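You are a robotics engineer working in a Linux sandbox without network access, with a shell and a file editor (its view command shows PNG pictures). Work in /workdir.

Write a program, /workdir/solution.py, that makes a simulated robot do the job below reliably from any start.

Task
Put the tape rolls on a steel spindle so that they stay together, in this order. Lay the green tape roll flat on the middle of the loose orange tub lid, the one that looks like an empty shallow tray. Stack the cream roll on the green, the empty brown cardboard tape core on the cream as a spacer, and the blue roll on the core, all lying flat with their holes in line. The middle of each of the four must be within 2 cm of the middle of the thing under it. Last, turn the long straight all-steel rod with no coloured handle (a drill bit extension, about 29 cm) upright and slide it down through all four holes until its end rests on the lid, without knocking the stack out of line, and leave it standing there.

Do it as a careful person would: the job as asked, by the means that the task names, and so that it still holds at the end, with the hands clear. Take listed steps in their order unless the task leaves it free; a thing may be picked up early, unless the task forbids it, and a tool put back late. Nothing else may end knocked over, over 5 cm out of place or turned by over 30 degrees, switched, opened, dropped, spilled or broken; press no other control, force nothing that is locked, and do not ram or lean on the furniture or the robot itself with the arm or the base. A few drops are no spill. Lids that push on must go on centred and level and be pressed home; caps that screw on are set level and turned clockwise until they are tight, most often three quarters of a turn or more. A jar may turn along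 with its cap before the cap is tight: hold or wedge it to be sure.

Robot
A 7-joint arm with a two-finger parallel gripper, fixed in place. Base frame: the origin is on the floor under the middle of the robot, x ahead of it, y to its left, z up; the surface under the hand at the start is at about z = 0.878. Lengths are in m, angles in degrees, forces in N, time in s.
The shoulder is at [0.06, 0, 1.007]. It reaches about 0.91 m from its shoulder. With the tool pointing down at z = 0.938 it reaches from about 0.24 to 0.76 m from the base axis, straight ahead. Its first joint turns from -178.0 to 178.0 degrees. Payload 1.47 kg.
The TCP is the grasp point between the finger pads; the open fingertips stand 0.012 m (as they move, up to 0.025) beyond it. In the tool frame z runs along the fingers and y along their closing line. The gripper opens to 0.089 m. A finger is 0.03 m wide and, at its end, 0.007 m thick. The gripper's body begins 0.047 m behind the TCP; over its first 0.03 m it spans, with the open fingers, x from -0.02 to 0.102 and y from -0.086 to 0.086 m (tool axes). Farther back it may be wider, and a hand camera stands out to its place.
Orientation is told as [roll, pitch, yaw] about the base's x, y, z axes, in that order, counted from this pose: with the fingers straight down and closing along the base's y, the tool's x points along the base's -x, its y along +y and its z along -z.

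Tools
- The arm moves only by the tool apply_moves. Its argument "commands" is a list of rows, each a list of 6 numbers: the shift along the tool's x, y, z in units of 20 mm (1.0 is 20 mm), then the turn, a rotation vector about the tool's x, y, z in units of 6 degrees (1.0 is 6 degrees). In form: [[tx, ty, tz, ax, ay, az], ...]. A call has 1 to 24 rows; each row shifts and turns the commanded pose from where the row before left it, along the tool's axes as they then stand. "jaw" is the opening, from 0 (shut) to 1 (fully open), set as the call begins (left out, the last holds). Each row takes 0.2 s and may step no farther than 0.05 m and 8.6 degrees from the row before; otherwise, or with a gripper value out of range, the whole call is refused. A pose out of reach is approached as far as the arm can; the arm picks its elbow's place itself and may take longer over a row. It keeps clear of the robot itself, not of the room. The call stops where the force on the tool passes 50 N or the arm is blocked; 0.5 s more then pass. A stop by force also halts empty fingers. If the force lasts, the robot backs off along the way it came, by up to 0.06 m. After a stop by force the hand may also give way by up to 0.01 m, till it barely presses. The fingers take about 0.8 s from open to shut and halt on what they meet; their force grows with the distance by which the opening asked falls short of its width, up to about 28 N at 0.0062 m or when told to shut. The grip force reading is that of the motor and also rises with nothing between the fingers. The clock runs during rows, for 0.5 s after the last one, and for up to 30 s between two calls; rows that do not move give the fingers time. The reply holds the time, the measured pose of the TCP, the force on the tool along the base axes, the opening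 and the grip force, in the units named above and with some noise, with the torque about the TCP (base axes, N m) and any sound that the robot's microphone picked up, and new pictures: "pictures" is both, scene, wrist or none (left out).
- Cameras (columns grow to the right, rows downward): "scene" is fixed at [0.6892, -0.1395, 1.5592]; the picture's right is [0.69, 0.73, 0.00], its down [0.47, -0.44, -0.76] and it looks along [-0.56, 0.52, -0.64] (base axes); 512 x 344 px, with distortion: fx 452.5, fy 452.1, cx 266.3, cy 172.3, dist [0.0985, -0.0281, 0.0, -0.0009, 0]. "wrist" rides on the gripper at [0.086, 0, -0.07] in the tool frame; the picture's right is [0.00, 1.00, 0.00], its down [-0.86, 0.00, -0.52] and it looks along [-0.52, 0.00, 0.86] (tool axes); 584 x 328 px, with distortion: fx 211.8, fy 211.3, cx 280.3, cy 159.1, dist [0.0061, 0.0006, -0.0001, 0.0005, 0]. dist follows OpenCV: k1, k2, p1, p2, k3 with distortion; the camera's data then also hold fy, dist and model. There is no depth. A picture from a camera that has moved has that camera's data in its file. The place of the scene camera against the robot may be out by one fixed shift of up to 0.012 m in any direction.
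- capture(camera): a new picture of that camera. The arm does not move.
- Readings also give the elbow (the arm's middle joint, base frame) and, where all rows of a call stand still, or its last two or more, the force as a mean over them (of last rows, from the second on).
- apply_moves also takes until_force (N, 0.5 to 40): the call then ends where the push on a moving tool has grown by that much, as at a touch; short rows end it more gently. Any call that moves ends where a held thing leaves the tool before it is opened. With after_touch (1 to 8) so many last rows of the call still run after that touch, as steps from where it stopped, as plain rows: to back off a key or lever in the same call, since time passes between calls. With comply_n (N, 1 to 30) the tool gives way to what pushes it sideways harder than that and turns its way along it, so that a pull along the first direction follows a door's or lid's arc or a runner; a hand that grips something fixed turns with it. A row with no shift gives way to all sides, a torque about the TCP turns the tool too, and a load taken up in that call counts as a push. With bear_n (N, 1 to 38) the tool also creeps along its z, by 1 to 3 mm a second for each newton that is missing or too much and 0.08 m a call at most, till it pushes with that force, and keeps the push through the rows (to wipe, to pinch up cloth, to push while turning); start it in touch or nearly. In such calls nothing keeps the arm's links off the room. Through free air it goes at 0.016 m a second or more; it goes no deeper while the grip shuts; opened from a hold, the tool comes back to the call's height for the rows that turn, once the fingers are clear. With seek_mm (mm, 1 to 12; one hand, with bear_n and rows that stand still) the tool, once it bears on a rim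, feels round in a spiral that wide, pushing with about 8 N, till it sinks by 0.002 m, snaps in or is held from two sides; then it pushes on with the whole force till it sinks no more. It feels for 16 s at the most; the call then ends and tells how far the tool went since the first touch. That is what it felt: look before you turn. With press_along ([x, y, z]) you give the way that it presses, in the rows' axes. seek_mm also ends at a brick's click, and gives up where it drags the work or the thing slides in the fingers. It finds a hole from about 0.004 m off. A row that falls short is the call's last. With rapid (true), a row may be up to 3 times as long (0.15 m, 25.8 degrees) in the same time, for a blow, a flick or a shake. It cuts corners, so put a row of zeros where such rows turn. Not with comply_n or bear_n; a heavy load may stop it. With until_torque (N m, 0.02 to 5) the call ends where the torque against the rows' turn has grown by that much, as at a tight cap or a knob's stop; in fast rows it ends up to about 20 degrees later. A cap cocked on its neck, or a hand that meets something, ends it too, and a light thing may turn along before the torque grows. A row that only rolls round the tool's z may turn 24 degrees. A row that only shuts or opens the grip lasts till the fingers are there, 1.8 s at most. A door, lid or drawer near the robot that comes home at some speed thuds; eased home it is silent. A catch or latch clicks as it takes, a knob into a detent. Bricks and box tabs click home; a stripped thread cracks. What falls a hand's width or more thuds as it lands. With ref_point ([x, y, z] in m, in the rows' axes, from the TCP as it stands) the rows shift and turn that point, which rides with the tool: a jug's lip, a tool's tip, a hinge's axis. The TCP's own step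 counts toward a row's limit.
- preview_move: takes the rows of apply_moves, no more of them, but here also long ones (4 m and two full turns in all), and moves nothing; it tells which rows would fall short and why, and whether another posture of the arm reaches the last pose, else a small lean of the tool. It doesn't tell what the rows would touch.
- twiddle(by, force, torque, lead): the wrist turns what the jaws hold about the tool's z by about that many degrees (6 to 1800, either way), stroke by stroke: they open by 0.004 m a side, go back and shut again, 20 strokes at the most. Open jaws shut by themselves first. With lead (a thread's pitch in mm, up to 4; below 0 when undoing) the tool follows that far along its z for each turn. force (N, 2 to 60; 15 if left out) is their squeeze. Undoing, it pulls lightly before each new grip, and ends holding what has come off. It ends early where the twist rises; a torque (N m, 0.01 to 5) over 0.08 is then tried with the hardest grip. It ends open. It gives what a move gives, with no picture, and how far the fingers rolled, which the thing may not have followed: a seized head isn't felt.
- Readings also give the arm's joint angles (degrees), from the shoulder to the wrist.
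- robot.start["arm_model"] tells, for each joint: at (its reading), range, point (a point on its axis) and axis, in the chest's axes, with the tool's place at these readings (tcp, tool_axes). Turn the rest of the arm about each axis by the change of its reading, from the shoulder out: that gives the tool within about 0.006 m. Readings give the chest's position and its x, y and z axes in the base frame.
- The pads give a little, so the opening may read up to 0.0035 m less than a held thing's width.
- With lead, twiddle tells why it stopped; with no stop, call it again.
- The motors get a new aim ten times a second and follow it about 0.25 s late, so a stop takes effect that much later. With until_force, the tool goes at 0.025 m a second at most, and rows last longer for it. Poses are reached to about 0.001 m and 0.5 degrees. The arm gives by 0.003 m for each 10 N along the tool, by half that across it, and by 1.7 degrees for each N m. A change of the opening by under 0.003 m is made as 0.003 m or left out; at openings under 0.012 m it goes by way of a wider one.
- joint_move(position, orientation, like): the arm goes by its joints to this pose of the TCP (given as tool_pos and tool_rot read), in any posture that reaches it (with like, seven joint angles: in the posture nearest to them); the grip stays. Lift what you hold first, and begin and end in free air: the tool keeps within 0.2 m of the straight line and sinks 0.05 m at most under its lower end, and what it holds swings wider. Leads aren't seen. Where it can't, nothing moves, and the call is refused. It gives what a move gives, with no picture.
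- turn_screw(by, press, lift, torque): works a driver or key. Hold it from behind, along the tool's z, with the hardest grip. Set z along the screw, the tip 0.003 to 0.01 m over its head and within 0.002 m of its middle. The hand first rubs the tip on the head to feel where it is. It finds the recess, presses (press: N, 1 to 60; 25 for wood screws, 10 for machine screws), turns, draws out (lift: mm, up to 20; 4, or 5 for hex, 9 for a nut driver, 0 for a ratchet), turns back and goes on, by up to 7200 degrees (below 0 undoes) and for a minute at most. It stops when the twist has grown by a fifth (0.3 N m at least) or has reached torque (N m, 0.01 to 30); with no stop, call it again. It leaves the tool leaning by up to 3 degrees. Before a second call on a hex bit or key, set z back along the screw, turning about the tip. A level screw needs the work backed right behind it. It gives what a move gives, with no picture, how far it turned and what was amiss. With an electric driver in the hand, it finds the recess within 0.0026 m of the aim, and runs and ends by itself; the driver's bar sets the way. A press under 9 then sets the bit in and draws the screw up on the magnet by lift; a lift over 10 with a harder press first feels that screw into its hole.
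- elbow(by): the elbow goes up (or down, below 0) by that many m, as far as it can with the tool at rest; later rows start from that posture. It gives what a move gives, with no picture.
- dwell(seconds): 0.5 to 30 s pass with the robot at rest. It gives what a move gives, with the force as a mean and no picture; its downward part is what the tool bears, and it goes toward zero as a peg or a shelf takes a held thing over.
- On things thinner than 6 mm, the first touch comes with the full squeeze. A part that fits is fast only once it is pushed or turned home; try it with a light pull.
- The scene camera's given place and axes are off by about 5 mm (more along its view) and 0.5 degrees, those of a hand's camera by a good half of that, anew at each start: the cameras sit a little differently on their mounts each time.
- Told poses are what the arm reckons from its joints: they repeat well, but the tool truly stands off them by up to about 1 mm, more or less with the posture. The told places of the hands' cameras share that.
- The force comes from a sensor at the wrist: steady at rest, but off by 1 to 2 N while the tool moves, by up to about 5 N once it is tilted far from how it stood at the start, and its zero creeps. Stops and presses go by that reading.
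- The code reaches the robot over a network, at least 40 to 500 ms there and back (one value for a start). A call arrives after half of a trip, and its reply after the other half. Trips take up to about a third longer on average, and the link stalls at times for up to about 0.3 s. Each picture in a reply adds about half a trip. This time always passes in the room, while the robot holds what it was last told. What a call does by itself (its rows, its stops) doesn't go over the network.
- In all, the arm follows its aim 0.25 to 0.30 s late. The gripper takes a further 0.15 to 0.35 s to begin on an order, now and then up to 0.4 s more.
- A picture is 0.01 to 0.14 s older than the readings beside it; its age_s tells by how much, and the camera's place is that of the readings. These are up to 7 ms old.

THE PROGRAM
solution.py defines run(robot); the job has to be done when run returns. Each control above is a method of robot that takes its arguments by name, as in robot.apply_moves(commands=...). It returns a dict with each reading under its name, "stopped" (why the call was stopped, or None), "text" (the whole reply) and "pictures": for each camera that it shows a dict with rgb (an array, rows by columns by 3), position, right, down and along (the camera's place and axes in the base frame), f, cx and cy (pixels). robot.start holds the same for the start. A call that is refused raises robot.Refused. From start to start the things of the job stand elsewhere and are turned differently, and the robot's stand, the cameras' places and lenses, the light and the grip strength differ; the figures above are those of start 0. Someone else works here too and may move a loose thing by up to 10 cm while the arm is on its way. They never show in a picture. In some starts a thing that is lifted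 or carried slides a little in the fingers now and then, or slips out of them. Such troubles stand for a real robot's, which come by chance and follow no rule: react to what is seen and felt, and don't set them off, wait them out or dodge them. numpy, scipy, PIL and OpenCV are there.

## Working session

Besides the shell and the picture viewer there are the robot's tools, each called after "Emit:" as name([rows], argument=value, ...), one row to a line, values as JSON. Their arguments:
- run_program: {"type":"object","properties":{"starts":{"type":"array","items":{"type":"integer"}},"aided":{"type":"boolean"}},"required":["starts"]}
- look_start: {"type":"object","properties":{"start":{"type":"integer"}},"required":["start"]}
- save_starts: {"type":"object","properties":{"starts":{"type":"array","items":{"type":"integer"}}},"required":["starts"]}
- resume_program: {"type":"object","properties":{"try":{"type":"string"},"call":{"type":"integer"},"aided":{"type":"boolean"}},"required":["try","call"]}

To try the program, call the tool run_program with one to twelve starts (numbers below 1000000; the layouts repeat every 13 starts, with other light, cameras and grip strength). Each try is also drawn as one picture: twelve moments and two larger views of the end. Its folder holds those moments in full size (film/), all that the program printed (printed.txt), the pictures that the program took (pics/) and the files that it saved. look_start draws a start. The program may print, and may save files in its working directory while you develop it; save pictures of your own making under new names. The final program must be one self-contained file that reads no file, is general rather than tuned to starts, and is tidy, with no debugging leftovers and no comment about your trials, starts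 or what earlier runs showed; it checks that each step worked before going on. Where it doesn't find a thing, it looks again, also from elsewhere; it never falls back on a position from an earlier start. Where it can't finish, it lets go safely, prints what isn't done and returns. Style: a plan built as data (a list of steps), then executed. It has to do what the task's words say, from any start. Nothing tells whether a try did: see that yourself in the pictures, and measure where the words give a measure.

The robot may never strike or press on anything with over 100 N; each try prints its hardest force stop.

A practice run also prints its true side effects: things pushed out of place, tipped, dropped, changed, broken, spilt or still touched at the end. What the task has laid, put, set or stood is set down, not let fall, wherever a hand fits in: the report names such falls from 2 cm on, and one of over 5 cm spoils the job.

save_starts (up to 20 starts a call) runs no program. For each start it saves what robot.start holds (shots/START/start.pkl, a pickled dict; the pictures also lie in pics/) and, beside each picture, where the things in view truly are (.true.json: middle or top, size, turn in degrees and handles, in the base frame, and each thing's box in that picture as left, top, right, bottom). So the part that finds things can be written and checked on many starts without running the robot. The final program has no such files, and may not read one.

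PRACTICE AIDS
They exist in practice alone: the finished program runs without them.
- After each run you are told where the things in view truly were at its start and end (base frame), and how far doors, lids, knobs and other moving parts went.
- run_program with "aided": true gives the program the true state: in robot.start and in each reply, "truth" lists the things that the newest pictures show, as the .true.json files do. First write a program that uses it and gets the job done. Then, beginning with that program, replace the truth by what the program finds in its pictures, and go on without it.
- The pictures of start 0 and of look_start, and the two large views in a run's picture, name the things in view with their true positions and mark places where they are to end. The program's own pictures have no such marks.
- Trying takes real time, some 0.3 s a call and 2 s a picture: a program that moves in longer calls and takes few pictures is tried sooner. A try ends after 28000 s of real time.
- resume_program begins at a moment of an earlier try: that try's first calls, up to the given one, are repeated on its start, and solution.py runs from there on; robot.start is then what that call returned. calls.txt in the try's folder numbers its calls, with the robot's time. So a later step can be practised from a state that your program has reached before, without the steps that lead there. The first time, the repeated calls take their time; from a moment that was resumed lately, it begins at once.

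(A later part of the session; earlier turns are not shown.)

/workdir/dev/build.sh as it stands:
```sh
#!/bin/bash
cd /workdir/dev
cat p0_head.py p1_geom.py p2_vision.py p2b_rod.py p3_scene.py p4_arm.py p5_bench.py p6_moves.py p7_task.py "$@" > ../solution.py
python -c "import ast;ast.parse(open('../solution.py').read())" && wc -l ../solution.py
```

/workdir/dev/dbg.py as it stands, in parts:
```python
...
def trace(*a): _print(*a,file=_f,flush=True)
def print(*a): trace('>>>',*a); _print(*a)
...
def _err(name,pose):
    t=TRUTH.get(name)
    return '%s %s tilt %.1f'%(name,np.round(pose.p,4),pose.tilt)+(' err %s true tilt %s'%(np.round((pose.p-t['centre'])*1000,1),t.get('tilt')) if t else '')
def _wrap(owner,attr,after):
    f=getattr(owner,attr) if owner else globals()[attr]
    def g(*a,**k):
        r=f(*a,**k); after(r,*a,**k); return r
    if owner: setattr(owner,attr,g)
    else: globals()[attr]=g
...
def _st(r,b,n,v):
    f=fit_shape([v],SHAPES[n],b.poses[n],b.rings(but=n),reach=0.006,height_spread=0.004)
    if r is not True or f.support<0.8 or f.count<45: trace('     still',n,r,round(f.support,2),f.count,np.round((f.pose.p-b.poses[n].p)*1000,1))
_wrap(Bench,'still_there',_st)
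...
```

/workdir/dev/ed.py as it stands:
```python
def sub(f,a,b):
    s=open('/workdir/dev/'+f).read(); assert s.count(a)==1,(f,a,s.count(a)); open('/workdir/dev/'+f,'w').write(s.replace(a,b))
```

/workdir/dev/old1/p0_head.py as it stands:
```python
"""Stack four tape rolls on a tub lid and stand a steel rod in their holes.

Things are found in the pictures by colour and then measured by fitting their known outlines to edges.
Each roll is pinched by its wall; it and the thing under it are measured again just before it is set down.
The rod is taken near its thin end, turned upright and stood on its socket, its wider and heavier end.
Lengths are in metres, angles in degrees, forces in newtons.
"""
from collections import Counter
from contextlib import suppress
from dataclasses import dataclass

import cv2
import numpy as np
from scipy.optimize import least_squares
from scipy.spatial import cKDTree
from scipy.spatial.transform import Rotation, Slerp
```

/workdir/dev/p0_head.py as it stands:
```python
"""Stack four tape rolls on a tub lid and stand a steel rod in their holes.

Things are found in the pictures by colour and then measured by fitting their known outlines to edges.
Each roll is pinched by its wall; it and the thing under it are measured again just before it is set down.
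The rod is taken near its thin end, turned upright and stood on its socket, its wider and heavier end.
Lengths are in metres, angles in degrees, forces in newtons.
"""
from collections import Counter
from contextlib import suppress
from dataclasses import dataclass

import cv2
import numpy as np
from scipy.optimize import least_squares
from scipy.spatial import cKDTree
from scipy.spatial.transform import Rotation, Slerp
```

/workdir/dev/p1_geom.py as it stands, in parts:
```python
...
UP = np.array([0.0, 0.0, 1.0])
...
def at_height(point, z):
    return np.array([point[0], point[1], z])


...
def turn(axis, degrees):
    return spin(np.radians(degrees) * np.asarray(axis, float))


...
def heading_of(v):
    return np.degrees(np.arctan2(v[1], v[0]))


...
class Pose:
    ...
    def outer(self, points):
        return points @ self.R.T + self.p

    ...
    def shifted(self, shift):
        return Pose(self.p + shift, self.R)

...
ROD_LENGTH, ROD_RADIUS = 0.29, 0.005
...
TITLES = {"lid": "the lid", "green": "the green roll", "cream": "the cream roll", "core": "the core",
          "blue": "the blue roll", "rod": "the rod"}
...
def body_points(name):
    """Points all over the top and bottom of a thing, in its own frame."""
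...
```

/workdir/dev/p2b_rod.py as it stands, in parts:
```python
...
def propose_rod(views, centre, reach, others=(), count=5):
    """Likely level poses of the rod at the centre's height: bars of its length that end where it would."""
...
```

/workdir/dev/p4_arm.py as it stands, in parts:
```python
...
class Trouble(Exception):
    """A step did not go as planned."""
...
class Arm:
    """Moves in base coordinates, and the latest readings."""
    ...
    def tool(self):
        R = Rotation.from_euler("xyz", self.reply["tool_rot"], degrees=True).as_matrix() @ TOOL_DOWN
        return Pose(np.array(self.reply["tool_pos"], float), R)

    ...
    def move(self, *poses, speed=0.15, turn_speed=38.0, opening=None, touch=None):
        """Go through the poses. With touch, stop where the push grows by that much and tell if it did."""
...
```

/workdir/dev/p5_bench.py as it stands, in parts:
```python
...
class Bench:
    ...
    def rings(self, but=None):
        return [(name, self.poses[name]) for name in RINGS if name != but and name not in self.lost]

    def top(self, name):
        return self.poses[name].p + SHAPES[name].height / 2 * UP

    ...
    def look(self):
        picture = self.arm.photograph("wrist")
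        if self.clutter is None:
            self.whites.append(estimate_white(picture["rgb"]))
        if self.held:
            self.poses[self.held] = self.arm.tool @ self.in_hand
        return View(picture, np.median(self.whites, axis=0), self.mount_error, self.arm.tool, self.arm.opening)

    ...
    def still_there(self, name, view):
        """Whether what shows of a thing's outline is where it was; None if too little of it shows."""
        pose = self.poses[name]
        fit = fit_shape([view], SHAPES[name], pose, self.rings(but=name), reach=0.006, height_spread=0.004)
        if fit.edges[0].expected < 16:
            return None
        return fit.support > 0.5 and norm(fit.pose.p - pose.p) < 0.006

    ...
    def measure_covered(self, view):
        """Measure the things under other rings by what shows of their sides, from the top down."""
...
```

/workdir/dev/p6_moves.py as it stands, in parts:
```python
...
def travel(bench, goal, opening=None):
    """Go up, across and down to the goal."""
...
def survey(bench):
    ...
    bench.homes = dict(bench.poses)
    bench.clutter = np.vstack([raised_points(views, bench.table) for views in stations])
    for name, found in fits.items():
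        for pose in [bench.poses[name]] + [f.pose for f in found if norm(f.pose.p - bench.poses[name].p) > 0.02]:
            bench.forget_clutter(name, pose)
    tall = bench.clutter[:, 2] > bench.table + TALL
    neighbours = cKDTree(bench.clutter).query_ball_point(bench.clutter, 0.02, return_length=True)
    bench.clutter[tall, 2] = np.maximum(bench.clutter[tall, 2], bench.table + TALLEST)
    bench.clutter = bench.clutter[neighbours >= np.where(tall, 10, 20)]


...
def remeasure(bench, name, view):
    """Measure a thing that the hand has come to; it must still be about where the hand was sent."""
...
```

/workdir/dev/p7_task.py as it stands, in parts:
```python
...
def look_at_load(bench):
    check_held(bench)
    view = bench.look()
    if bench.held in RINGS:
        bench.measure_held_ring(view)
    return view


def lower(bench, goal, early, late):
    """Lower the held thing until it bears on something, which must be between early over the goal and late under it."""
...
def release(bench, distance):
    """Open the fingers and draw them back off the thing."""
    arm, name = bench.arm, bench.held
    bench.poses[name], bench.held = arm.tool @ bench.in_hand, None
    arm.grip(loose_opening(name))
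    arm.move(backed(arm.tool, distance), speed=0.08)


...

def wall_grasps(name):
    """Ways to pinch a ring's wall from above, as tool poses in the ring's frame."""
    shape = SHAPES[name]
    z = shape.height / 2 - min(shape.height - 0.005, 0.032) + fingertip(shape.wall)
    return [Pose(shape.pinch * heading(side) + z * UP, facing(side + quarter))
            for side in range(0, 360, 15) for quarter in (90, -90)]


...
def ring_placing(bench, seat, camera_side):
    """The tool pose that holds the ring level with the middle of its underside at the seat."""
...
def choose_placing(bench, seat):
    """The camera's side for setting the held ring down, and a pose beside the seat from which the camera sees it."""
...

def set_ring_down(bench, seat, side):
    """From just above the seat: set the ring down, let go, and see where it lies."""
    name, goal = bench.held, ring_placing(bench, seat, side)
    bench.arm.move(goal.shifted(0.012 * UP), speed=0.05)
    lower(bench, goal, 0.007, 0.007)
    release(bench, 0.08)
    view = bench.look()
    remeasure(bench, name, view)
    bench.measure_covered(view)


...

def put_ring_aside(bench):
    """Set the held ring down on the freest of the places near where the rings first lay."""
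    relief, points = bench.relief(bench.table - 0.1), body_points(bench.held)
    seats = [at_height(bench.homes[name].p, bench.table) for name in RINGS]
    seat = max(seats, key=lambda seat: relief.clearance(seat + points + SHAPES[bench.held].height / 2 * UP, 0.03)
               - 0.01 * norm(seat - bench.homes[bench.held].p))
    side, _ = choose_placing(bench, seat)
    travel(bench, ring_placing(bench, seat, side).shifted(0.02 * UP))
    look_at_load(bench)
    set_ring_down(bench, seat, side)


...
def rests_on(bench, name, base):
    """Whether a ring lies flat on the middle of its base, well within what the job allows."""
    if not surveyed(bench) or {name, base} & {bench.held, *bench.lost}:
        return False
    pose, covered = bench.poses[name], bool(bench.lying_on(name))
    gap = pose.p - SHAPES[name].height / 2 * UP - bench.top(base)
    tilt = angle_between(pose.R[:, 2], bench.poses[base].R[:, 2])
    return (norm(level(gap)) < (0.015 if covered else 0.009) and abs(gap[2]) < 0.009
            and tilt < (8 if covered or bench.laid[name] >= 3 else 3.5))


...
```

```bash
cd /workdir/runs; f(){ sed 's/stack_ring\///; s/ q \[[^]]*\]//' | grep -v "options" | cut -c1-150; }; grep -B22 -A22 "cream roll is not where" 015_start30/trace.txt | grep -v covered | f; echo ----; grep -B22 -A14 "finger came down" 015_start32/trace.txt | grep -v covered | f
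```

```text
#82 pick_ring/travel 173.0 [0.3651, 0.3042, 1.082] [13.0, -9.1, 178.7] F [0.0, -0.1, 0.8] w 0.0317 0.1  
#83 pick_ring/look 174.1 [0.365, 0.3043, 1.0816] [13.1, -9.1, 178.8] F [0.1, 0.3, 0.8] w 0.0317 0.0  
     measure True core [0.349  0.3368 0.9798] tilt 22.5 err [ 1.  -1.2  0.8] true tilt 22
#84 pick_ring 176.0 [0.3605, 0.3048, 1.0471] [20.5, -9.1, -179.4] F [0.7, 0.4, 1.3] w 0.0317 0.0  
#85 pick_ring/look 177.1 [0.3606, 0.3046, 1.0471] [20.4, -9.2, -179.4] F [0.7, 0.3, 1.0] w 0.0317 0.0  
     measure True core [0.3491 0.3367 0.98  ] tilt 22.5 err [ 1.1 -1.3  1. ] true tilt 22
#86 pick_ring 178.6 [0.3595, 0.3046, 1.0469] [20.9, -9.0, -179.5] F [0.6, 0.1, 1.1] w 0.0317 0.1  
#87 pick_ring/take 181.7 [0.3543, 0.2902, 1.0103] [20.9, -9.0, -179.5] F [0.3, 0.2, 1.0] w 0.0317 0.0  
#88 pick_ring/take/grip 183.8 [0.3542, 0.2904, 1.0101] [20.9, -9.0, -179.5] F [0.5, 0.5, 0.9] w 0.0128 27.8  
#89 pick_ring/take 185.3 [0.3538, 0.2904, 1.0248] [21.0, -9.0, -179.5] F [0.3, 0.0, 0.5] w 0.0125 28.1  
     * true core [0.347, 0.337, 0.994] -5.0 23
#90 pick_ring/look_at_load/look 186.4 [0.3538, 0.2903, 1.0245] [21.0, -9.0, -179.5] F [0.4, 0.0, 0.3] w 0.0125 28.2  
     held core [0.3486 0.3367 0.9945] tilt 22.8 err [1.6 0.7 0.5] true tilt 23 in hand [  0.  -54.2  11.8]
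#91 place_ring/travel 188.3 [0.3543, 0.2903, 1.0588] [21.0, -9.0, -179.5] F [0.3, 0.2, 0.3] w 0.0125 27.6  
     * true core [0.348, 0.337, 1.028] -5.0 23
#92 place_ring/travel 190.4 [0.3699, 0.3872, 1.0253] [-0.4, -0.3, 158.0] F [0.1, 0.0, -0.2] w 0.0125 28.1  
     * true core [0.389, 0.438, 1.013] -28.0 1
#93 place_ring/look_at_load/look 191.5 [0.3701, 0.387, 1.0252] [-0.3, -0.4, 158.0] F [0.3, -0.1, -0.3] w 0.0125 27.8  
     held core [0.3904 0.4374 1.0142] tilt 0.5 err [ 1.4 -0.6  1.2] true tilt 1 in hand [  0.  -54.2  11.3]
     measure True cream [0.3311 0.2932 0.9586] tilt 0.0 err [ 0.1 -1.8  1.6] true tilt 0
>>> stack the core on the cream roll: the cream roll is not where it was
#94 put_aside/put_ring_aside/travel 194.8 [0.4921, 0.2674, 0.9482] [0.0, 0.1, 113.0] F [0.1, 0.0, -0.5] w 0.0125 27.8  
     * true core [0.542, 0.29, 0.936] -73.0 0
#95 put_aside/put_ring_aside/look_at_load/look 195.9 [0.4918, 0.2677, 0.9483] [0.0, 0.1, 113.1] F [0.0, 0.2, -0.4] w 0.0125 28.5  
     held core [0.5417 0.289  0.9365] tilt 0.1 err [ 0.7 -1.   0.5] true tilt 0 in hand [  0.  -54.2  11.8]
#96 put_aside/put_ring_aside/set_ring_down 197.4 [0.492, 0.2677, 0.9393] [0.1, 0.1, 112.6] F [0.1, 0.0, -0.6] w 0.0125 28.1  
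     * true core [0.542, 0.29, 0.926] -73.0 0
#97 put_aside/put_ring_aside/set_ring_down/lower 201.3 [0.4926, 0.2682, 0.9284] [-0.1, 0.1, 112.8] F [-0.2, 0.0, 0.2] w 0.0125 27.3 stopped in row 15:
     * true core [0.542, 0.29, 0.916] -73.0 0
#98 put_ring_aside/set_ring_down/release/grip 203.0 [0.4927, 0.2682, 0.9284] [-0.1, 0.1, 112.8] F [0.4, 0.3, -0.1] w 0.0317 0.0  
#99 put_aside/put_ring_aside/set_ring_down/release 205.3 [0.4919, 0.268, 1.009] [-0.1, 0.1, 112.8] F [0.3, 0.5, -0.1] w 0.0317 0.0  
#100 put_aside/put_ring_aside/set_ring_down/look 206.4 [0.4922, 0.268, 1.0083] [-0.1, 0.1, 112.8] F [0.3, 0.3, -0.1] w 0.0317 0.1  
     measure True core [0.542  0.2891 0.9161] tilt 0.0 err [-0.  -0.9  0.1] true tilt 0
#101 pick_ring/travel 208.5 [0.492, 0.268, 1.0119] [-0.1, 0.1, 112.8] F [0.2, 0.0, -0.1] w 0.0317 0.0  
----
     * true cream [0.307, 0.284, 0.972] 102.0 0
#77 place_ring/set_ring_down/lower 163.6 [0.3455, 0.2623, 0.9764] [-0.2, -0.1, -121.3] F [0.5, -0.1, 1.1] w 0.0248 27.5 stopped in row 18: the force o
     * true cream [0.308, 0.285, 0.957] 102.0 0
#78 place_ring/set_ring_down/release/grip 165.4 [0.3455, 0.2623, 0.9764] [-0.2, -0.1, -121.3] F [0.4, -0.2, 0.3] w 0.0425 0.0  
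#79 place_ring/set_ring_down/release 167.8 [0.3445, 0.2621, 1.0561] [-0.2, 0.0, -121.3] F [0.9, -0.1, 0.1] w 0.0425 0.1  
#80 place_ring/set_ring_down/look 168.9 [0.3446, 0.262, 1.0558] [-0.2, -0.1, -121.3] F [1.0, 0.1, 0.2] w 0.0425 0.0  
     measure True cream [0.3071 0.2849 0.9593] tilt 0.0 err [-0.9 -0.1  2.3] true tilt 0
#81 pick_ring/travel 171.6 [0.4476, 0.3111, 1.0098] [0.4, -0.1, -128.2] F [0.4, -0.4, 0.5] w 0.0325 0.0  
#82 pick_ring/look 172.7 [0.4468, 0.3112, 1.0099] [0.4, 0.0, -128.1] F [0.6, -0.3, -0.1] w 0.0325 0.1  
     measure True core [0.49   0.2773 0.9165] tilt 0.0 err [0.  0.3 0.5] true tilt 0
#83 pick_ring 174.7 [0.4472, 0.3111, 0.9683] [-0.3, 0.0, -128.7] F [0.5, 0.2, -0.1] w 0.0325 0.1  
#84 pick_ring/look 175.9 [0.4473, 0.311, 0.9689] [-0.3, 0.1, -128.6] F [0.7, 0.1, 0.1] w 0.0325 0.0  
     measure True core [0.4901 0.2776 0.917 ] tilt 0.0 err [0.1 0.6 1. ] true tilt 0
#85 pick_ring 177.5 [0.4486, 0.3129, 0.969] [0.2, 0.1, -128.7] F [1.0, 0.3, 0.4] w 0.0325 0.2  
#86 pick_ring/take 180.8 [0.4469, 0.3103, 0.9322] [0.1, 0.0, -128.7] F [0.4, -0.2, 1.0] w 0.0325 0.3 stopped in row 11: the force on the tool changed 
>>> stack the core on the cream roll: a finger came down on something
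#87 recover/grip 182.7 [0.4469, 0.3103, 0.9321] [0.1, 0.0, -128.7] F [0.4, -0.2, 0.2] w 0.0365 0.1  
#88 recover 184.6 [0.447, 0.3101, 0.9924] [0.1, 0.1, -128.7] F [0.9, -0.4, 0.4] w 0.0365 0.0  
#89 pick_ring/travel 186.2 [0.4466, 0.3105, 0.9943] [0.1, 0.0, -128.7] F [1.3, 0.2, 0.6] w 0.0365 0.2  
#90 pick_ring/travel 188.1 [0.5228, 0.2345, 1.0086] [0.0, 0.0, -143.7] F [0.8, -0.1, 0.4] w 0.0325 0.1  
#91 pick_ring/look 189.3 [0.5231, 0.234, 1.0093] [0.1, 0.0, -143.6] F [0.5, 0.3, 0.1] w 0.0325 0.0  
     measure True core [0.4893 0.2775 0.9169] tilt 0.0 err [-0.7  0.5  0.9] true tilt 0
#92 pick_ring 191.3 [0.521, 0.2343, 0.9683] [0.0, 0.0, -143.6] F [0.9, 0.2, 0.6] w 0.0325 0.1  
#93 pick_ring/look 192.4 [0.5211, 0.2343, 0.9688] [0.1, 0.0, -143.6] F [0.8, 0.0, 0.3] w 0.0325 0.1  
     measure True core [0.4895 0.2774 0.9169] tilt 0.0 err [-0.5  0.4  0.9] true tilt 0
#94 pick_ring 194.1 [0.5226, 0.2332, 0.969] [0.0, 0.0, -143.6] F [0.7, 0.1, 0.1] w 0.0325 0.1  
#95 pick_ring/take 197.2 [0.5215, 0.2344, 0.9296] [-0.1, -0.2, -143.3] F [0.7, -0.1, 0.3] w 0.0325 0.0  
#96 pick_ring/take/grip 199.2 [0.5214, 0.2344, 0.9295] [-0.1, -0.1, -143.3] F [0.5, 0.0, 0.2] w 0.0132 27.3  
```

```bash
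cd /workdir/runs; f(){ sed 's/stack_ring\///; s/ q \[[^]]*\]//' | grep -v "options" | cut -c1-170; }; grep -B20 -A3 "the core is not where" 015_start30/trace.txt | f; echo ----; grep -A8 "^#86 " 015_start32/trace.txt | head -1; python - <<'EOF'
import pickle
L=pickle.load(open('/workdir/runs/015_start32/log.pkl','rb'))
print(L[86][2]['text'][:900])
L=pickle.load(open('/workdir/runs/015_start30/log.pkl','rb'))
for i in range(74,82): print(i,L[i][0][-20:],L[i][2]['wrist_force'],L[i][2]['wrist_torque'],L[i][2]['stopped'])
EOF
```

```text
#74 place_ring/look_at_load/look 155.0 [0.3996, 0.2798, 1.0248] [0.2, -0.4, -127.0] F [0.1, -0.1, -0.6] w 0.0147 28.4  
     held core [0.4429 0.2471 1.0129] tilt 0.4 err [-0.1  0.1  0.9] true tilt 0 in hand [ 0.  54.2 12.1]
     measure True cream [0.3435 0.3222 0.9588] tilt 0.0 err [ 1.5 -0.8  1.8] true tilt 0
#75 place_ring/travel 157.8 [0.2999, 0.3546, 1.0211] [-0.1, 0.2, -127.0] F [1.0, 0.1, -0.3] w 0.0147 28.0  
     * true core [0.343, 0.322, 1.008] -3.0 0
#76 place_ring/look_at_load/look 158.9 [0.2994, 0.3548, 1.0215] [0.0, 0.4, -127.0] F [0.2, 0.1, -0.4] w 0.0147 27.9  
     held core [0.3428 0.3222 1.0095] tilt 0.4 err [-0.2  0.2  0.5] true tilt 0 in hand [ 0.  54.2 12. ]
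     still cream True 0.97 67 [-0.4  0.1  0.1]
#77 place_ring/set_ring_down 160.5 [0.3009, 0.3549, 1.0122] [-0.3, 0.0, -127.0] F [0.2, 0.1, -0.4] w 0.0147 28.0  
     * true core [0.344, 0.322, 0.999] -3.0 0
#78 place_ring/set_ring_down/lower 164.6 [0.3009, 0.3554, 0.9999] [0.1, -0.4, -127.0] F [0.3, 0.1, -0.3] w 0.0147 27.9 stopped in row 16: the force on the tool changed by
     * true green [0.338, 0.321, 0.927] 42.0 0
     * true cream [0.331, 0.295, 0.957] 25.0 0
     * true core [0.344, 0.322, 0.987] -3.0 0
#79 place_ring/set_ring_down/release/grip 166.3 [0.3009, 0.3556, 1.0] [0.1, -0.3, -127.0] F [0.1, 0.2, -0.1] w 0.032 0.1  
     * true core [0.349, 0.338, 0.979] -6.0 23
#80 place_ring/set_ring_down/release 168.6 [0.3006, 0.355, 1.0806] [0.1, -0.1, -127.0] F [0.4, 0.1, -0.1] w 0.0317 0.0  
#81 place_ring/set_ring_down/look 169.7 [0.3005, 0.355, 1.0801] [0.1, -0.2, -127.0] F [0.3, 0.0, -0.1] w 0.0317 0.1  
     measure True core [0.3493 0.336  0.9804] tilt 16.2 err [ 1.3 -2.   1.4] true tilt 22
>>> stack the core on the cream roll: the core is not where it was
#82 pick_ring/travel 173.0 [0.3651, 0.3042, 1.082] [13.0, -9.1, 178.7] F [0.0, -0.1, 0.8] w 0.0317 0.1  
----
#86 stack_ring/pick_ring/take 180.8 [0.4469, 0.3103, 0.9322] [0.1, 0.0, -128.7] F [0.4, -0.2, 1.0] w 0.0325 0.3 q [48, 7, -9, 115, 1, 58, -13] stopped in row 11: the force on the tool changed by as much as was asked; the commanded po 
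clock: 180.8
tool_pos: [0.4469, 0.3103, 0.9322]
tool_rot: [0.1, 0.0, -128.7]
wrist_force: [0.4, -0.2, 1.0]
wrist_torque: [0.01, 0.13, 0.02]
width: 0.0325
grasp_force: 0.3
joint angles: [47.5, 7.0, -9.1, 114.6, 1.2, 58.5, -13.4]
elbow: [0.125, 0.058, 1.2919]
joints allow a turn about the tool's z of: [190.0, -160.0]
chest position: [0.0, 0.0001, 1.007]
chest axes: [[1.0, 0.0, 0.0], [0.0, 1.0, 0.0], [0.0, 0.0, 1.0]]
stopped in row 11: the force on the tool changed by as much as was asked; the commanded pose now lies on the row's line, as far along as the tool got
74 ng/look_at_load/look [0.1, -0.1, -0.6] [0.02, 0.04, 0.01] None
75 ng/place_ring/travel [1.0, 0.1, -0.3] [0.02, 0.15, 0.0] None
76 ng/look_at_load/look [0.2, 0.1, -0.4] [-0.01, 0.05, -0.01] None
77 e_ring/set_ring_down [0.2, 0.1, -0.4] [-0.01, 0.06, 0.02] None
78 /set_ring_down/lower [0.3, 0.1, -0.3] [0.0, 0.04, 0.0] stopped in row 16: the force on the tool changed by as much as was asked; the commanded pose now lies on the row's line, as far along as the tool got
79 ng_down/release/grip [0.1, 0.2, -0.1] [-0.03, 0.0, 0.0] None
80 et_ring_down/release [0.4, 0.1, -0.1] [-0.02, 0.06, -0.01] None
81 g/set_ring_down/look [0.3, 0.0, -0.1] [-0.01, 0.05, -0.01] None
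```

```bash
cd /workdir; sed -n 74,82p runs/015_start30/calls.txt | cut -c1-200; cat > solution.py <<'EOF'
import numpy as np
def run(robot):
    def show(r):
        T={(t['name'][:5],round(t['size'][2]*1000)):(t['centre'],t.get('yaw'),t.get('tilt')) for t in r['truth'] if 'roll' in t['name']}
        print(r['clock'],r['tool_pos'],r['wrist_force'],T.get(('tape ',24)),T.get(('spent',36)),(r['stopped'] or '')[:20])
    show(robot.start)
    for i in range(3): show(robot.apply_moves(commands=[[0]*6]))
    for i in range(9):
        show(robot.apply_moves(commands=[[0,0,0.075 if i>2 else 0.1,0,0,0]]))
EOF
```

```text
74 155.0 s apply_moves
75 157.8 s apply_moves
76 158.9 s apply_moves
77 160.5 s apply_moves
78 164.6 s apply_moves
79 166.3 s apply_moves
80 168.6 s apply_moves
81 169.7 s apply_moves
82 173.0 s apply_moves
```

Emit:
resume_program(try="015_start30", call=77, aided=true)

```text
start 30: the program ran to its end; ended at 174 s after 12 calls; force stops 0; side effects: tape core is still touched; picture: runs/016_start30/film.png
truly, at the start (base frame, m): tape roll middle [0.431, 0.205, 0.916], turned 45.0 degrees; tub lid middle [0.339, 0.325, 0.903], turned 135.0 degrees; tape roll middle [0.219, 0.417, 0.909], turned 45.0 degrees; spent tape roll middle [0.542, 0.29, 0.916], turned -37.0 degrees; tape roll middle [0.594, 0.467, 0.922], turned 45.0 degrees; drill bit extension middle [0.415, 0.484, 0.904], turned 22.0 degrees; sandpaper pack middle [0.677, 0.03, 0.882], turned 43.0 degrees
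truly, at the end (base frame, m): tape roll middle [0.339, 0.323, 0.927], turned 44.0 degrees; tub lid middle [0.339, 0.325, 0.903], turned 135.0 degrees; tape roll middle [0.342, 0.322, 0.957], turned 56.0 degrees; spent tape roll middle [0.344, 0.323, 0.987], turned -3.0 degrees; tape roll middle [0.594, 0.467, 0.922], turned 45.0 degrees; drill bit extension middle [0.415, 0.484, 0.904], turned 22.0 degrees; water bottle middle [0.14, 0.494, 0.992], turned 65.0 degrees; water bottle cap middle [0.14, 0.494, 1.095], turned 65.0 degrees; small mixing paddle middle [0.225, 0.578, 0.909], turned -39.0 degrees; spare cabinet panel middle [0.504, 0.539, 0.888], turned 44.0 degrees; nail set middle [0.675, 0.371, 0.905], turned -17.0 degrees; half sandpaper sheet middle [0.081, 0.675, 0.975], its own corners [[0.082, 0.568, 0.975], [0.185, 0.704, 0.975], [0.081, 0.782, 0.976], [-0.022, 0.647, 0.975]], 100% lying open; patch compound tub middle [0.089, 0.682, 0.926], turned 49.0 degrees; spray wand middle [0.453, 0.748, 0.915], turned 13.0 degrees
truly, parts that move: spray bottle trigger turns from 0 (shut) to 24 (open) degrees: -0 at the start, -0 to -0 on the way, -0 at the end
160.5 [0.3007, 0.3546, 1.0125] [0.2, 0.1, -0.4] ([0.342, 0.323, 0.957], 56.0, 0) ([0.344, 0.322, 0.999], -3.0, 0) 
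161.6 [0.3006, 0.3547, 1.0127] [0.2, 0.2, -0.4] ([0.342, 0.323, 0.957], 56.0, 0) ([0.344, 0.322, 0.999], -3.0, 0) 
162.7 [0.3006, 0.3547, 1.0126] [0.2, 0.2, -0.5] ([0.342, 0.323, 0.957], 56.0, 0) ([0.344, 0.322, 0.999], -3.0, 0) 
163.7 [0.3006, 0.3547, 1.0126] [0.3, 0.1, -0.2] ([0.342, 0.323, 0.957], 56.0, 0) ([0.344, 0.322, 0.999], -3.0, 0) 
164.8 [0.3005, 0.3548, 1.01] [0.2, 0.2, -0.7] ([0.342, 0.323, 0.957], 56.0, 0) ([0.344, 0.322, 0.997], -3.0, 0) 
165.9 [0.3007, 0.355, 1.0082] [0.2, 0.0, -0.6] ([0.342, 0.323, 0.957], 56.0, 0) ([0.344, 0.322, 0.995], -3.0, 0) 
167.0 [0.3009, 0.3549, 1.0071] [0.1, 0.2, -0.5] ([0.342, 0.323, 0.957], 56.0, 0) ([0.344, 0.322, 0.994], -3.0, 0) 
168.1 [0.3005, 0.355, 1.0055] [0.2, 0.2, -0.6] ([0.342, 0.323, 0.957], 56.0, 0) ([0.344, 0.322, 0.992], -3.0, 0) 
169.2 [0.3008, 0.3552, 1.0039] [0.1, 0.3, -0.4] ([0.342, 0.323, 0.957], 56.0, 0) ([0.344, 0.322, 0.991], -3.0, 0) 
170.3 [0.3007, 0.3552, 1.0024] [0.2, 0.1, -0.4] ([0.342, 0.323, 0.957], 56.0, 0) ([0.344, 0.322, 0.989], -3.0, 0) 
171.4 [0.3004, 0.3552, 1.001] [0.2, 0.1, -0.2] ([0.342, 0.323, 0.957], 56.0, 0) ([0.344, 0.322, 0.988], -3.0, 0) 
172.5 [0.3008, 0.3556, 0.9997] [0.1, 0.4, 2.0] ([0.342, 0.322, 0.957], 56.0, 0) ([0.344, 0.323, 0.987], -3.0, 0) 
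173.6 [0.3008, 0.3556, 0.9998] [0.0, -0.3, 4.8] ([0.342, 0.322, 0.957], 56.0, 0) ([0.344, 0.323, 0.987], -3.0, 0)
```

```bash
cd /workdir/dev; cat > x2.py <<'EOF'
def run(robot):
    arm=Arm(robot); rng=np.random.default_rng(0)
    def T(r,k): return np.array([t['centre']+[t['yaw']] for t in r['truth'] if 'roll' in t['name'] and (t['name'][:5],round(t['size'][2]*1000))==k][0])
    start=arm.tool; R=start.R
    off=start.p-T(arm.reply,('spent',36))[:3]
    for i in range(60):
        c=T(arm.reply,('tape ',24))
        d=np.r_[rng.uniform(-.003,.003,2),0]; Rz=turn(UP,rng.uniform(-10,10))
        goal=Pose(c[:3]+0.030*UP+d+Rz@off,Rz@R)
        arm.move(goal.shifted(0.004*UP))
        arm.move(goal.shifted(-0.007*UP),speed=0.005,touch=3.0)
        c2=T(arm.reply,('tape ',24)); m=np.abs(c2-c)
        print(i,round(arm.tool.p[2],4),arm.reply['wrist_force'],('MOVED %s'%np.round(c2-c,3) if m[:3].max()>0.0015 else ''),end=' | ' if m[:3].max()<0.0015 else '\n') if m[:3].max()>0.0015 or i%10==0 else None
        arm.move(arm.tool.shifted(0.004*UP))
EOF
cat p0_head.py p1_geom.py p4_arm.py x2.py > ../solution.py
```

```text
(no output)
```

Emit:
resume_program(try="015_start30", call=77, aided=true)

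```text
start 30: the program ran to its end; ended at 482 s after 180 calls; force stops 0; side effects: tape core is still touched; picture: runs/017_start30/film.png
truly, at the start (base frame, m): tape roll middle [0.431, 0.205, 0.916], turned 45.0 degrees; tub lid middle [0.339, 0.325, 0.903], turned 135.0 degrees; tape roll middle [0.219, 0.417, 0.909], turned 45.0 degrees; spent tape roll middle [0.542, 0.29, 0.916], turned -37.0 degrees; tape roll middle [0.594, 0.467, 0.922], turned 45.0 degrees; drill bit extension middle [0.415, 0.484, 0.904], turned 22.0 degrees; sandpaper pack middle [0.677, 0.03, 0.882], turned 43.0 degrees
truly, at the end (base frame, m): tape roll middle [0.348, 0.324, 0.927], turned 34.0 degrees; tub lid middle [0.345, 0.324, 0.903], turned 133.0 degrees; tape roll middle [0.369, 0.32, 0.957], turned 31.0 degrees; spent tape roll middle [0.372, 0.323, 0.991], turned 2.0 degrees; tape roll middle [0.594, 0.467, 0.922], turned 45.0 degrees; drill bit extension middle [0.415, 0.484, 0.904], turned 22.0 degrees; water bottle middle [0.14, 0.494, 0.992], turned 65.0 degrees; water bottle cap middle [0.14, 0.494, 1.095], turned 65.0 degrees; small mixing paddle middle [0.225, 0.578, 0.909], turned -39.0 degrees; spare cabinet panel middle [0.504, 0.539, 0.888], turned 44.0 degrees; nail set middle [0.675, 0.371, 0.905], turned -17.0 degrees; half sandpaper sheet middle [0.081, 0.675, 0.975], its own corners [[0.082, 0.568, 0.975], [0.185, 0.704, 0.975], [0.081, 0.782, 0.976], [-0.022, 0.647, 0.975]], 100% lying open; patch compound tub middle [0.089, 0.682, 0.926], turned 49.0 degrees; spray wand middle [0.453, 0.749, 0.915], turned 13.0 degrees
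0 0.9999 [0.4, 0.2, 0.5]  | 10 0.9998 [-0.4, 0.3, 1.5]  | 20 1.0 [0.0, 0.3, 0.9]  | 30 1.0 [0.3, 0.3, 0.3]  | 33 0.9997 [-0.3, -0.2, 0.2] MOVED [ 3.1e-02  2.0e-03  0.0e+00 -2.3e+01]
40 0.9995 [0.6, 0.5, 1.0]  | 50 0.9995 [-0.2, 0.0, 0.9]  |
```

```bash
cd /workdir/dev; cat > e6.py <<'EOF'
from ed import sub
s=open('p7_task.py').read()
a=s.index('def set_ring_down('); b=s.index('def put_ring_aside(')
s=s[:a]+'''def touch_down(bench, seat, side):
    """From just above the seat, lower the held ring until it bears."""
    goal = ring_placing(bench, seat, side)
    bench.arm.move(goal.shifted(0.012 * UP), speed=0.05)
    lower(bench, goal, 0.007, 0.007)


def leave_ring(bench):
    """Let go of the ring and see where it and the things under it lie."""
    name = bench.held
    release(bench, 0.08)
    view = bench.look()
    remeasure(bench, name, view)
    bench.measure_covered(view)


def place_ring(bench, base):
    arm = bench.arm
    side, beside = choose_placing(bench, bench.top(base))
    travel(bench, beside)
    remeasure(bench, base, look_at_load(bench))
    travel(bench, ring_placing(bench, bench.top(base), side).shifted(0.02 * UP))
    if bench.still_there(base, look_at_load(bench)) is False:
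        raise Trouble(f"{TITLES[base]} is not where it was")
    bench.laid[bench.held] += 1
    touch_down(bench, bench.top(base), side)
    if bench.laid[bench.held] < LAYINGS and bench.still_there(base, bench.look()) is False:
        arm.move(arm.tool.shifted(0.025 * UP), speed=0.05)
        raise Trouble(f"{TITLES[base]} shifted at the touch")
    leave_ring(bench)


'''+s[b:]
s=s.replace('''    set_ring_down(bench, seat, side)
''','''    touch_down(bench, seat, side)
    leave_ring(bench)
''')
s=s.replace('bench.laid[name] >= 3','bench.laid[name] >= LAYINGS')
s=s.replace('''def wall_grasps(name):''','''LAYINGS = 3                   # from this laying of a ring on, small doubts about how it sits are let pass


def wall_grasps(name):''')
open('p7_task.py','w').write(s)
sub('p6_moves.py','''    bench.clutter = bench.clutter[neighbours >= np.where(tall, 10, 20)]
''','''    bars = propose_rod([views[0] for views in stations], at_height(bench.middle, bench.table + ROD_RADIUS), 0.35,
                       bench.rings(), count=2)
    bench.clutter = np.vstack([bench.clutter[neighbours >= np.where(tall, 10, 20)],
                               *(bar.outer(body_points("rod")) for bar in bars)])
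''')
sub('dbg.py',"if r is not True or f.support<0.8 or f.count<45: trace(","if r is not True or f.support<0.8 or f.count<45 or b.held: trace(")
open('dbg.py','a').write("_wrap(None,'propose_rod',lambda r,*a,**k: [trace('     bar',_err('rod',p),round(heading_of(p.R[:,0]))) for p in r])\n")
EOF
python e6.py; ./build.sh dbg.py
```

```text
1740 ../solution.py
```

Emit:
run_program(starts=[33,34,35,36,37,38], aided=true)

```text
start 33: the program ran to its end; ended at 290 s after 155 calls; force stops 0; side effects: none; picture: runs/018_start33/film.png
truly, at the start (base frame, m): tape roll middle [0.396, 0.099, 0.916], turned 45.0 degrees; tub lid middle [0.304, 0.219, 0.903], turned 135.0 degrees; tape roll middle [0.206, 0.317, 0.909], turned -133.0 degrees; spent tape roll middle [0.49, 0.207, 0.916], turned 45.0 degrees; tape roll middle [0.559, 0.361, 0.922], turned 45.0 degrees; drill bit extension middle [0.38, 0.378, 0.904], turned 22.0 degrees; sandpaper pack middle [0.642, -0.077, 0.882], turned 43.0 degrees; spray bottle trigger middle [0.758, 0.06, 0.982], turned to -0.0 degrees (shut 0.0, open 24.0)
truly, at the end (base frame, m): tape roll middle [0.308, 0.216, 0.927], turned 87.0 degrees; tub lid middle [0.306, 0.218, 0.903], turned 134.0 degrees; tape roll middle [0.311, 0.216, 0.957], turned -167.0 degrees; spent tape roll middle [0.313, 0.217, 0.987], turned 54.0 degrees; tape roll middle [0.314, 0.215, 1.029], turned 31.0 degrees; drill bit extension middle [0.329, 0.192, 1.04], turned -136.0 degrees; nail set middle [0.64, 0.265, 0.905], turned -17.0 degrees; sandpaper pack middle [0.642, -0.077, 0.882], turned 43.0 degrees; hose swivel middle [0.682, 0.329, 0.913], turned 25.0 degrees; spare cabinet panel middle [0.469, 0.433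, 0.888], turned 44.0 degrees
truly, parts that move: spray bottle trigger turns from 0 (shut) to 24 (open) degrees: -0 at the start, -0 to -0 on the way, -0 at the end
Done.

start 34: the program ran to its end; ended at 289 s after 135 calls; force stops 0; side effects: none; picture: runs/018_start34/film.png
truly, at the start (base frame, m): tape roll middle [0.325, 0.17, 0.916], turned 45.0 degrees; tub lid middle [0.191, 0.272, 0.903], turned 131.0 degrees; tape roll middle [0.113, 0.382, 0.909], turned 45.0 degrees; spent tape roll middle [0.419, 0.277, 0.916], turned 45.0 degrees; tape roll middle [0.488, 0.431, 0.922], turned 45.0 degrees; drill bit extension middle [0.309, 0.448, 0.904], turned 22.0 degrees; spray bottle trigger middle [0.687, 0.131, 0.982], turned to -0.0 degrees (shut 0.0, open 24.0); sandpaper pack middle [0.571, -0.006, 0.882], turned 43.0 degrees; nail set middle [0.569, 0.336, 0.905], turned -17.0 degrees
truly, at the end (base frame, m): tape roll middle [0.19, 0.27, 0.927], turned 56.0 degrees; tub lid middle [0.191, 0.272, 0.903], turned 131.0 degrees; tape roll middle [0.19, 0.267, 0.957], turned 33.0 degrees; spent tape roll middle [0.191, 0.267, 0.987], turned 146.0 degrees; tape roll middle [0.19, 0.264, 1.029], turned 12.0 degrees; drill bit extension middle [0.193, 0.261, 1.046], turned -131.0 degrees; nail set middle [0.569, 0.336, 0.905], turned -17.0 degrees; spray bottle trigger middle [0.687, 0.131, 0.982], turned to -0.0 degrees (shut 0.0, open 24.0); sandpaper pack middle [0.571, -0.006, 0.882], turned 43.0 degrees; hose swivel middle [0.612, 0.4, 0.913], turned 25.0 degrees; spare cabinet panel middle [0.398, 0.504, 0.888], turned 44.0 degrees; water bottle cap middle [0.033, 0.459, 1.095], turned 65.0 degrees; nut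 driver middle [0.587, 0.495, 0.908], turned 31.0 degrees; water bottle middle [0.034, 0.459, 0.992], turned 65.0 degrees
truly, parts that move: spray bottle trigger turns from 0 (shut) to 24 (open) degrees: -0 at the start, -0 to -0 on the way, -0 at the end
Done.

start 35: the program ran to its end; ended at 301 s after 134 calls; force stops 0; side effects: none; picture: runs/018_start35/film.png
truly, at the start (base frame, m): tape roll middle [0.325, 0.17, 0.916], turned 45.0 degrees; tub lid middle [0.204, 0.272, 0.903], turned -34.0 degrees; tape roll middle [0.113, 0.382, 0.909], turned 45.0 degrees; spent tape roll middle [0.419, 0.277, 0.916], turned 45.0 degrees; tape roll middle [0.488, 0.431, 0.922], turned 45.0 degrees; drill bit extension middle [0.309, 0.448, 0.904], turned 22.0 degrees; nail set middle [0.569, 0.336, 0.905], turned -17.0 degrees; spray bottle trigger middle [0.687, 0.131, 0.982], turned to -0.0 degrees (shut 0.0, open 24.0); sandpaper pack middle [0.571, -0.006, 0.882], turned 43.0 degrees; hose swivel middle [0.612, 0.4, 0.913], turned 25.0 degrees; spare cabinet panel middle [0.398, 0.504, 0.888], turned 44.0 degrees; nut driver middle [0.587, 0.495, 0.908], turned 31.0 degrees
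truly, at the end (base frame, m): tape roll middle [0.203, 0.273, 0.927], turned 56.0 degrees; tub lid middle [0.204, 0.274, 0.903], turned -34.0 degrees; tape roll middle [0.204, 0.273, 0.957], turned 68.0 degrees; spent tape roll middle [0.203, 0.272, 0.987], turned 68.0 degrees; tape roll middle [0.203, 0.271, 1.029], turned 34.0 degrees; drill bit extension middle [0.204, 0.272, 1.046], turned -118.0 degrees; nail set middle [0.569, 0.336, 0.905], turned -17.0 degrees; spray bottle trigger middle [0.687, 0.131, 0.982], turned to -0.0 degrees (shut 0.0, open 24.0); sandpaper pack middle [0.571, -0.006, 0.882], turned 43.0 degrees; hose swivel middle [0.612, 0.4, 0.913], turned 25.0 degrees; spare cabinet panel middle [0.398, 0.504, 0.888], turned 44.0 degrees; nut driver middle [0.587, 0.495, 0.908], turned 31.0 degrees; water bottle cap middle [0.033, 0.459, 1.095], turned 65.0 degrees
truly, parts that move: spray bottle trigger turns from 0 (shut) to 24 (open) degrees: -0 at the start, -0 to -0 on the way, -0 at the end
Done.

start 36: the program ran to its end; ended at 248 s after 134 calls; force stops 0; side effects: none; picture: runs/018_start36/film.png
truly, at the start (base frame, m): tape roll middle [0.431, 0.134, 0.916], turned 45.0 degrees; tub lid middle [0.307, 0.204, 0.903], turned -44.0 degrees; tape roll middle [0.219, 0.346, 0.909], turned 45.0 degrees; spent tape roll middle [0.525, 0.242, 0.916], turned 45.0 degrees; tape roll middle [0.594, 0.396, 0.922], turned 45.0 degrees; drill bit extension middle [0.415, 0.413, 0.904], turned 22.0 degrees; water bottle cap middle [0.14, 0.423, 1.095], turned 65.0 degrees; water bottle middle [0.14, 0.423, 0.992], turned 65.0 degrees; small mixing paddle middle [0.225, 0.507, 0.909], turned -39.0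 degrees; half sandpaper sheet middle [0.081, 0.605, 0.975], its own corners [[0.082, 0.498, 0.975], [0.185, 0.633, 0.975], [0.081, 0.712, 0.976], [-0.022, 0.576, 0.975]], 100% lying open; patch compound tub middle [0.089, 0.612, 0.926], turned 49.0 degrees; spare cabinet panel middle [0.504, 0.469, 0.888], turned 44.0 degrees; spray wand middle [0.453, 0.678, 0.915], turned 13.0 degrees
truly, at the end (base frame, m): tape roll middle [0.308, 0.202, 0.927], turned 56.0 degrees; tub lid middle [0.308, 0.204, 0.903], turned -44.0 degrees; tape roll middle [0.309, 0.2, 0.957], turned 17.0 degrees; spent tape roll middle [0.311, 0.199, 0.987], turned 40.0 degrees; tape roll middle [0.311, 0.199, 1.029], turned 34.0 degrees; drill bit extension middle [0.327, 0.174, 1.042], turned -140.0 degrees; sandpaper pack middle [0.677, -0.041, 0.882], turned 43.0 degrees; nail set middle [0.675, 0.3, 0.905], turned -17.0 degrees
truly, parts that move: spray bottle trigger turns from 0 (shut) to 24 (open) degrees: -0 at the start, -0 to -0 on the way, -0 at the end; grey caulking gun trigger turns from 0 (shut) to 26 (open) degrees: -0 at the start, -0 to -0 on the way, -0 at the end
Done.

start 37: the program ran to its end; ended at 242 s after 136 calls; force stops 0; side effects: none; picture: runs/018_start37/film.png
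truly, at the start (base frame, m): tape roll middle [0.396, 0.17, 0.916], turned 45.0 degrees; tub lid middle [0.304, 0.29, 0.903], turned 135.0 degrees; tape roll middle [0.162, 0.34, 0.909], turned -54.0 degrees; spent tape roll middle [0.49, 0.277, 0.916], turned 45.0 degrees; tape roll middle [0.559, 0.431, 0.922], turned 45.0 degrees; drill bit extension middle [0.38, 0.448, 0.904], turned 22.0 degrees; water bottle cap middle [0.104, 0.459, 1.095], turned 65.0 degrees; water bottle middle [0.104, 0.458, 0.992], turned 65.0 degrees; spare cabinet panel middle [0.469, 0.504, 0.888], turned 44.0 degrees; small mixing paddle middle [0.189, 0.542, 0.909], turned -39.0 degrees; nail set middle [0.64, 0.336, 0.905], turned -17.0 degrees
truly, at the end (base frame, m): tape roll middle [0.303, 0.288, 0.927], turned 56.0 degrees; tub lid middle [0.304, 0.29, 0.903], turned 135.0 degrees; tape roll middle [0.304, 0.288, 0.957], turned 13.0 degrees; spent tape roll middle [0.305, 0.288, 0.987], turned 56.0 degrees; tape roll middle [0.304, 0.287, 1.029], turned 57.0 degrees; drill bit extension middle [0.279, 0.305, 1.046], turned -131.0 degrees; nail set middle [0.64, 0.336, 0.905], turned -17.0 degrees; spray bottle trigger middle [0.758, 0.131, 0.982], turned to -0.0 degrees (shut 0.0, open 24.0); sandpaper pack middle [0.642, -0.006, 0.882], turned 43.0 degrees; hose swivel middle [0.682, 0.399, 0.913], turned 25.0 degrees; spare cabinet panel middle [0.469, 0.504, 0.888], turned 44.0 degrees; nut driver middle [0.658, 0.495, 0.908], turned 31.0 degrees; water bottle cap middle [0.104, 0.459, 1.095], turned 65.0 degrees
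truly, parts that move: spray bottle trigger turns from 0 (shut) to 24 (open) degrees: -0 at the start, -0 to -0 on the way, -0 at the end
Done.

start 38: the program ran to its end; ended at 247 s after 135 calls; force stops 0; side effects: none; picture: runs/018_start38/film.png
truly, at the start (base frame, m): tape roll middle [0.457, 0.107, 0.916], turned 142.0 degrees; tub lid middle [0.339, 0.255, 0.903], turned 135.0 degrees; tape roll middle [0.219, 0.346, 0.909], turned 45.0 degrees; spent tape roll middle [0.525, 0.242, 0.916], turned 45.0 degrees; tape roll middle [0.594, 0.396, 0.922], turned 45.0 degrees; drill bit extension middle [0.415, 0.413, 0.904], turned 22.0 degrees; water bottle cap middle [0.14, 0.423, 1.095], turned 65.0 degrees; sandpaper pack middle [0.677, -0.041, 0.882], turned 43.0 degrees; nail set middle [0.675, 0.3, 0.905], turned -17.0 degrees; water bottle middle [0.14, 0.423, 0.992], turned 65.0 degrees; spray bottle trigger middle [0.793, 0.096, 0.982], turned to -0.0 degrees (shut 0.0, open 24.0)
truly, at the end (base frame, m): tape roll middle [0.338, 0.25, 0.927], turned 164.0 degrees; tub lid middle [0.34, 0.255, 0.903], turned 135.0 degrees; tape roll middle [0.345, 0.246, 0.957], turned 51.0 degrees; spent tape roll middle [0.345, 0.249, 0.987], turned 80.0 degrees; tape roll middle [0.344, 0.25, 1.029], turned 44.0 degrees; drill bit extension middle [0.363, 0.229, 1.041], turned -142.0 degrees; nail set middle [0.675, 0.301, 0.905], turned -17.0 degrees; sandpaper pack middle [0.677, -0.041, 0.882], turned 43.0 degrees; spray bottle trigger middle [0.793, 0.096, 0.982], turned to -0.0 degrees (shut 0.0, open 24.0); hose swivel middle [0.718, 0.364, 0.913], turned 25.0 degrees; spare cabinet panel middle [0.504, 0.469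, 0.888], turned 44.0 degrees; water bottle cap middle [0.14, 0.424, 1.095], turned 65.0 degrees
truly, parts that move: spray bottle trigger turns from 0 (shut) to 24 (open) degrees: -0 at the start, -0 to -0 on the way, -0 at the end
Done.
```

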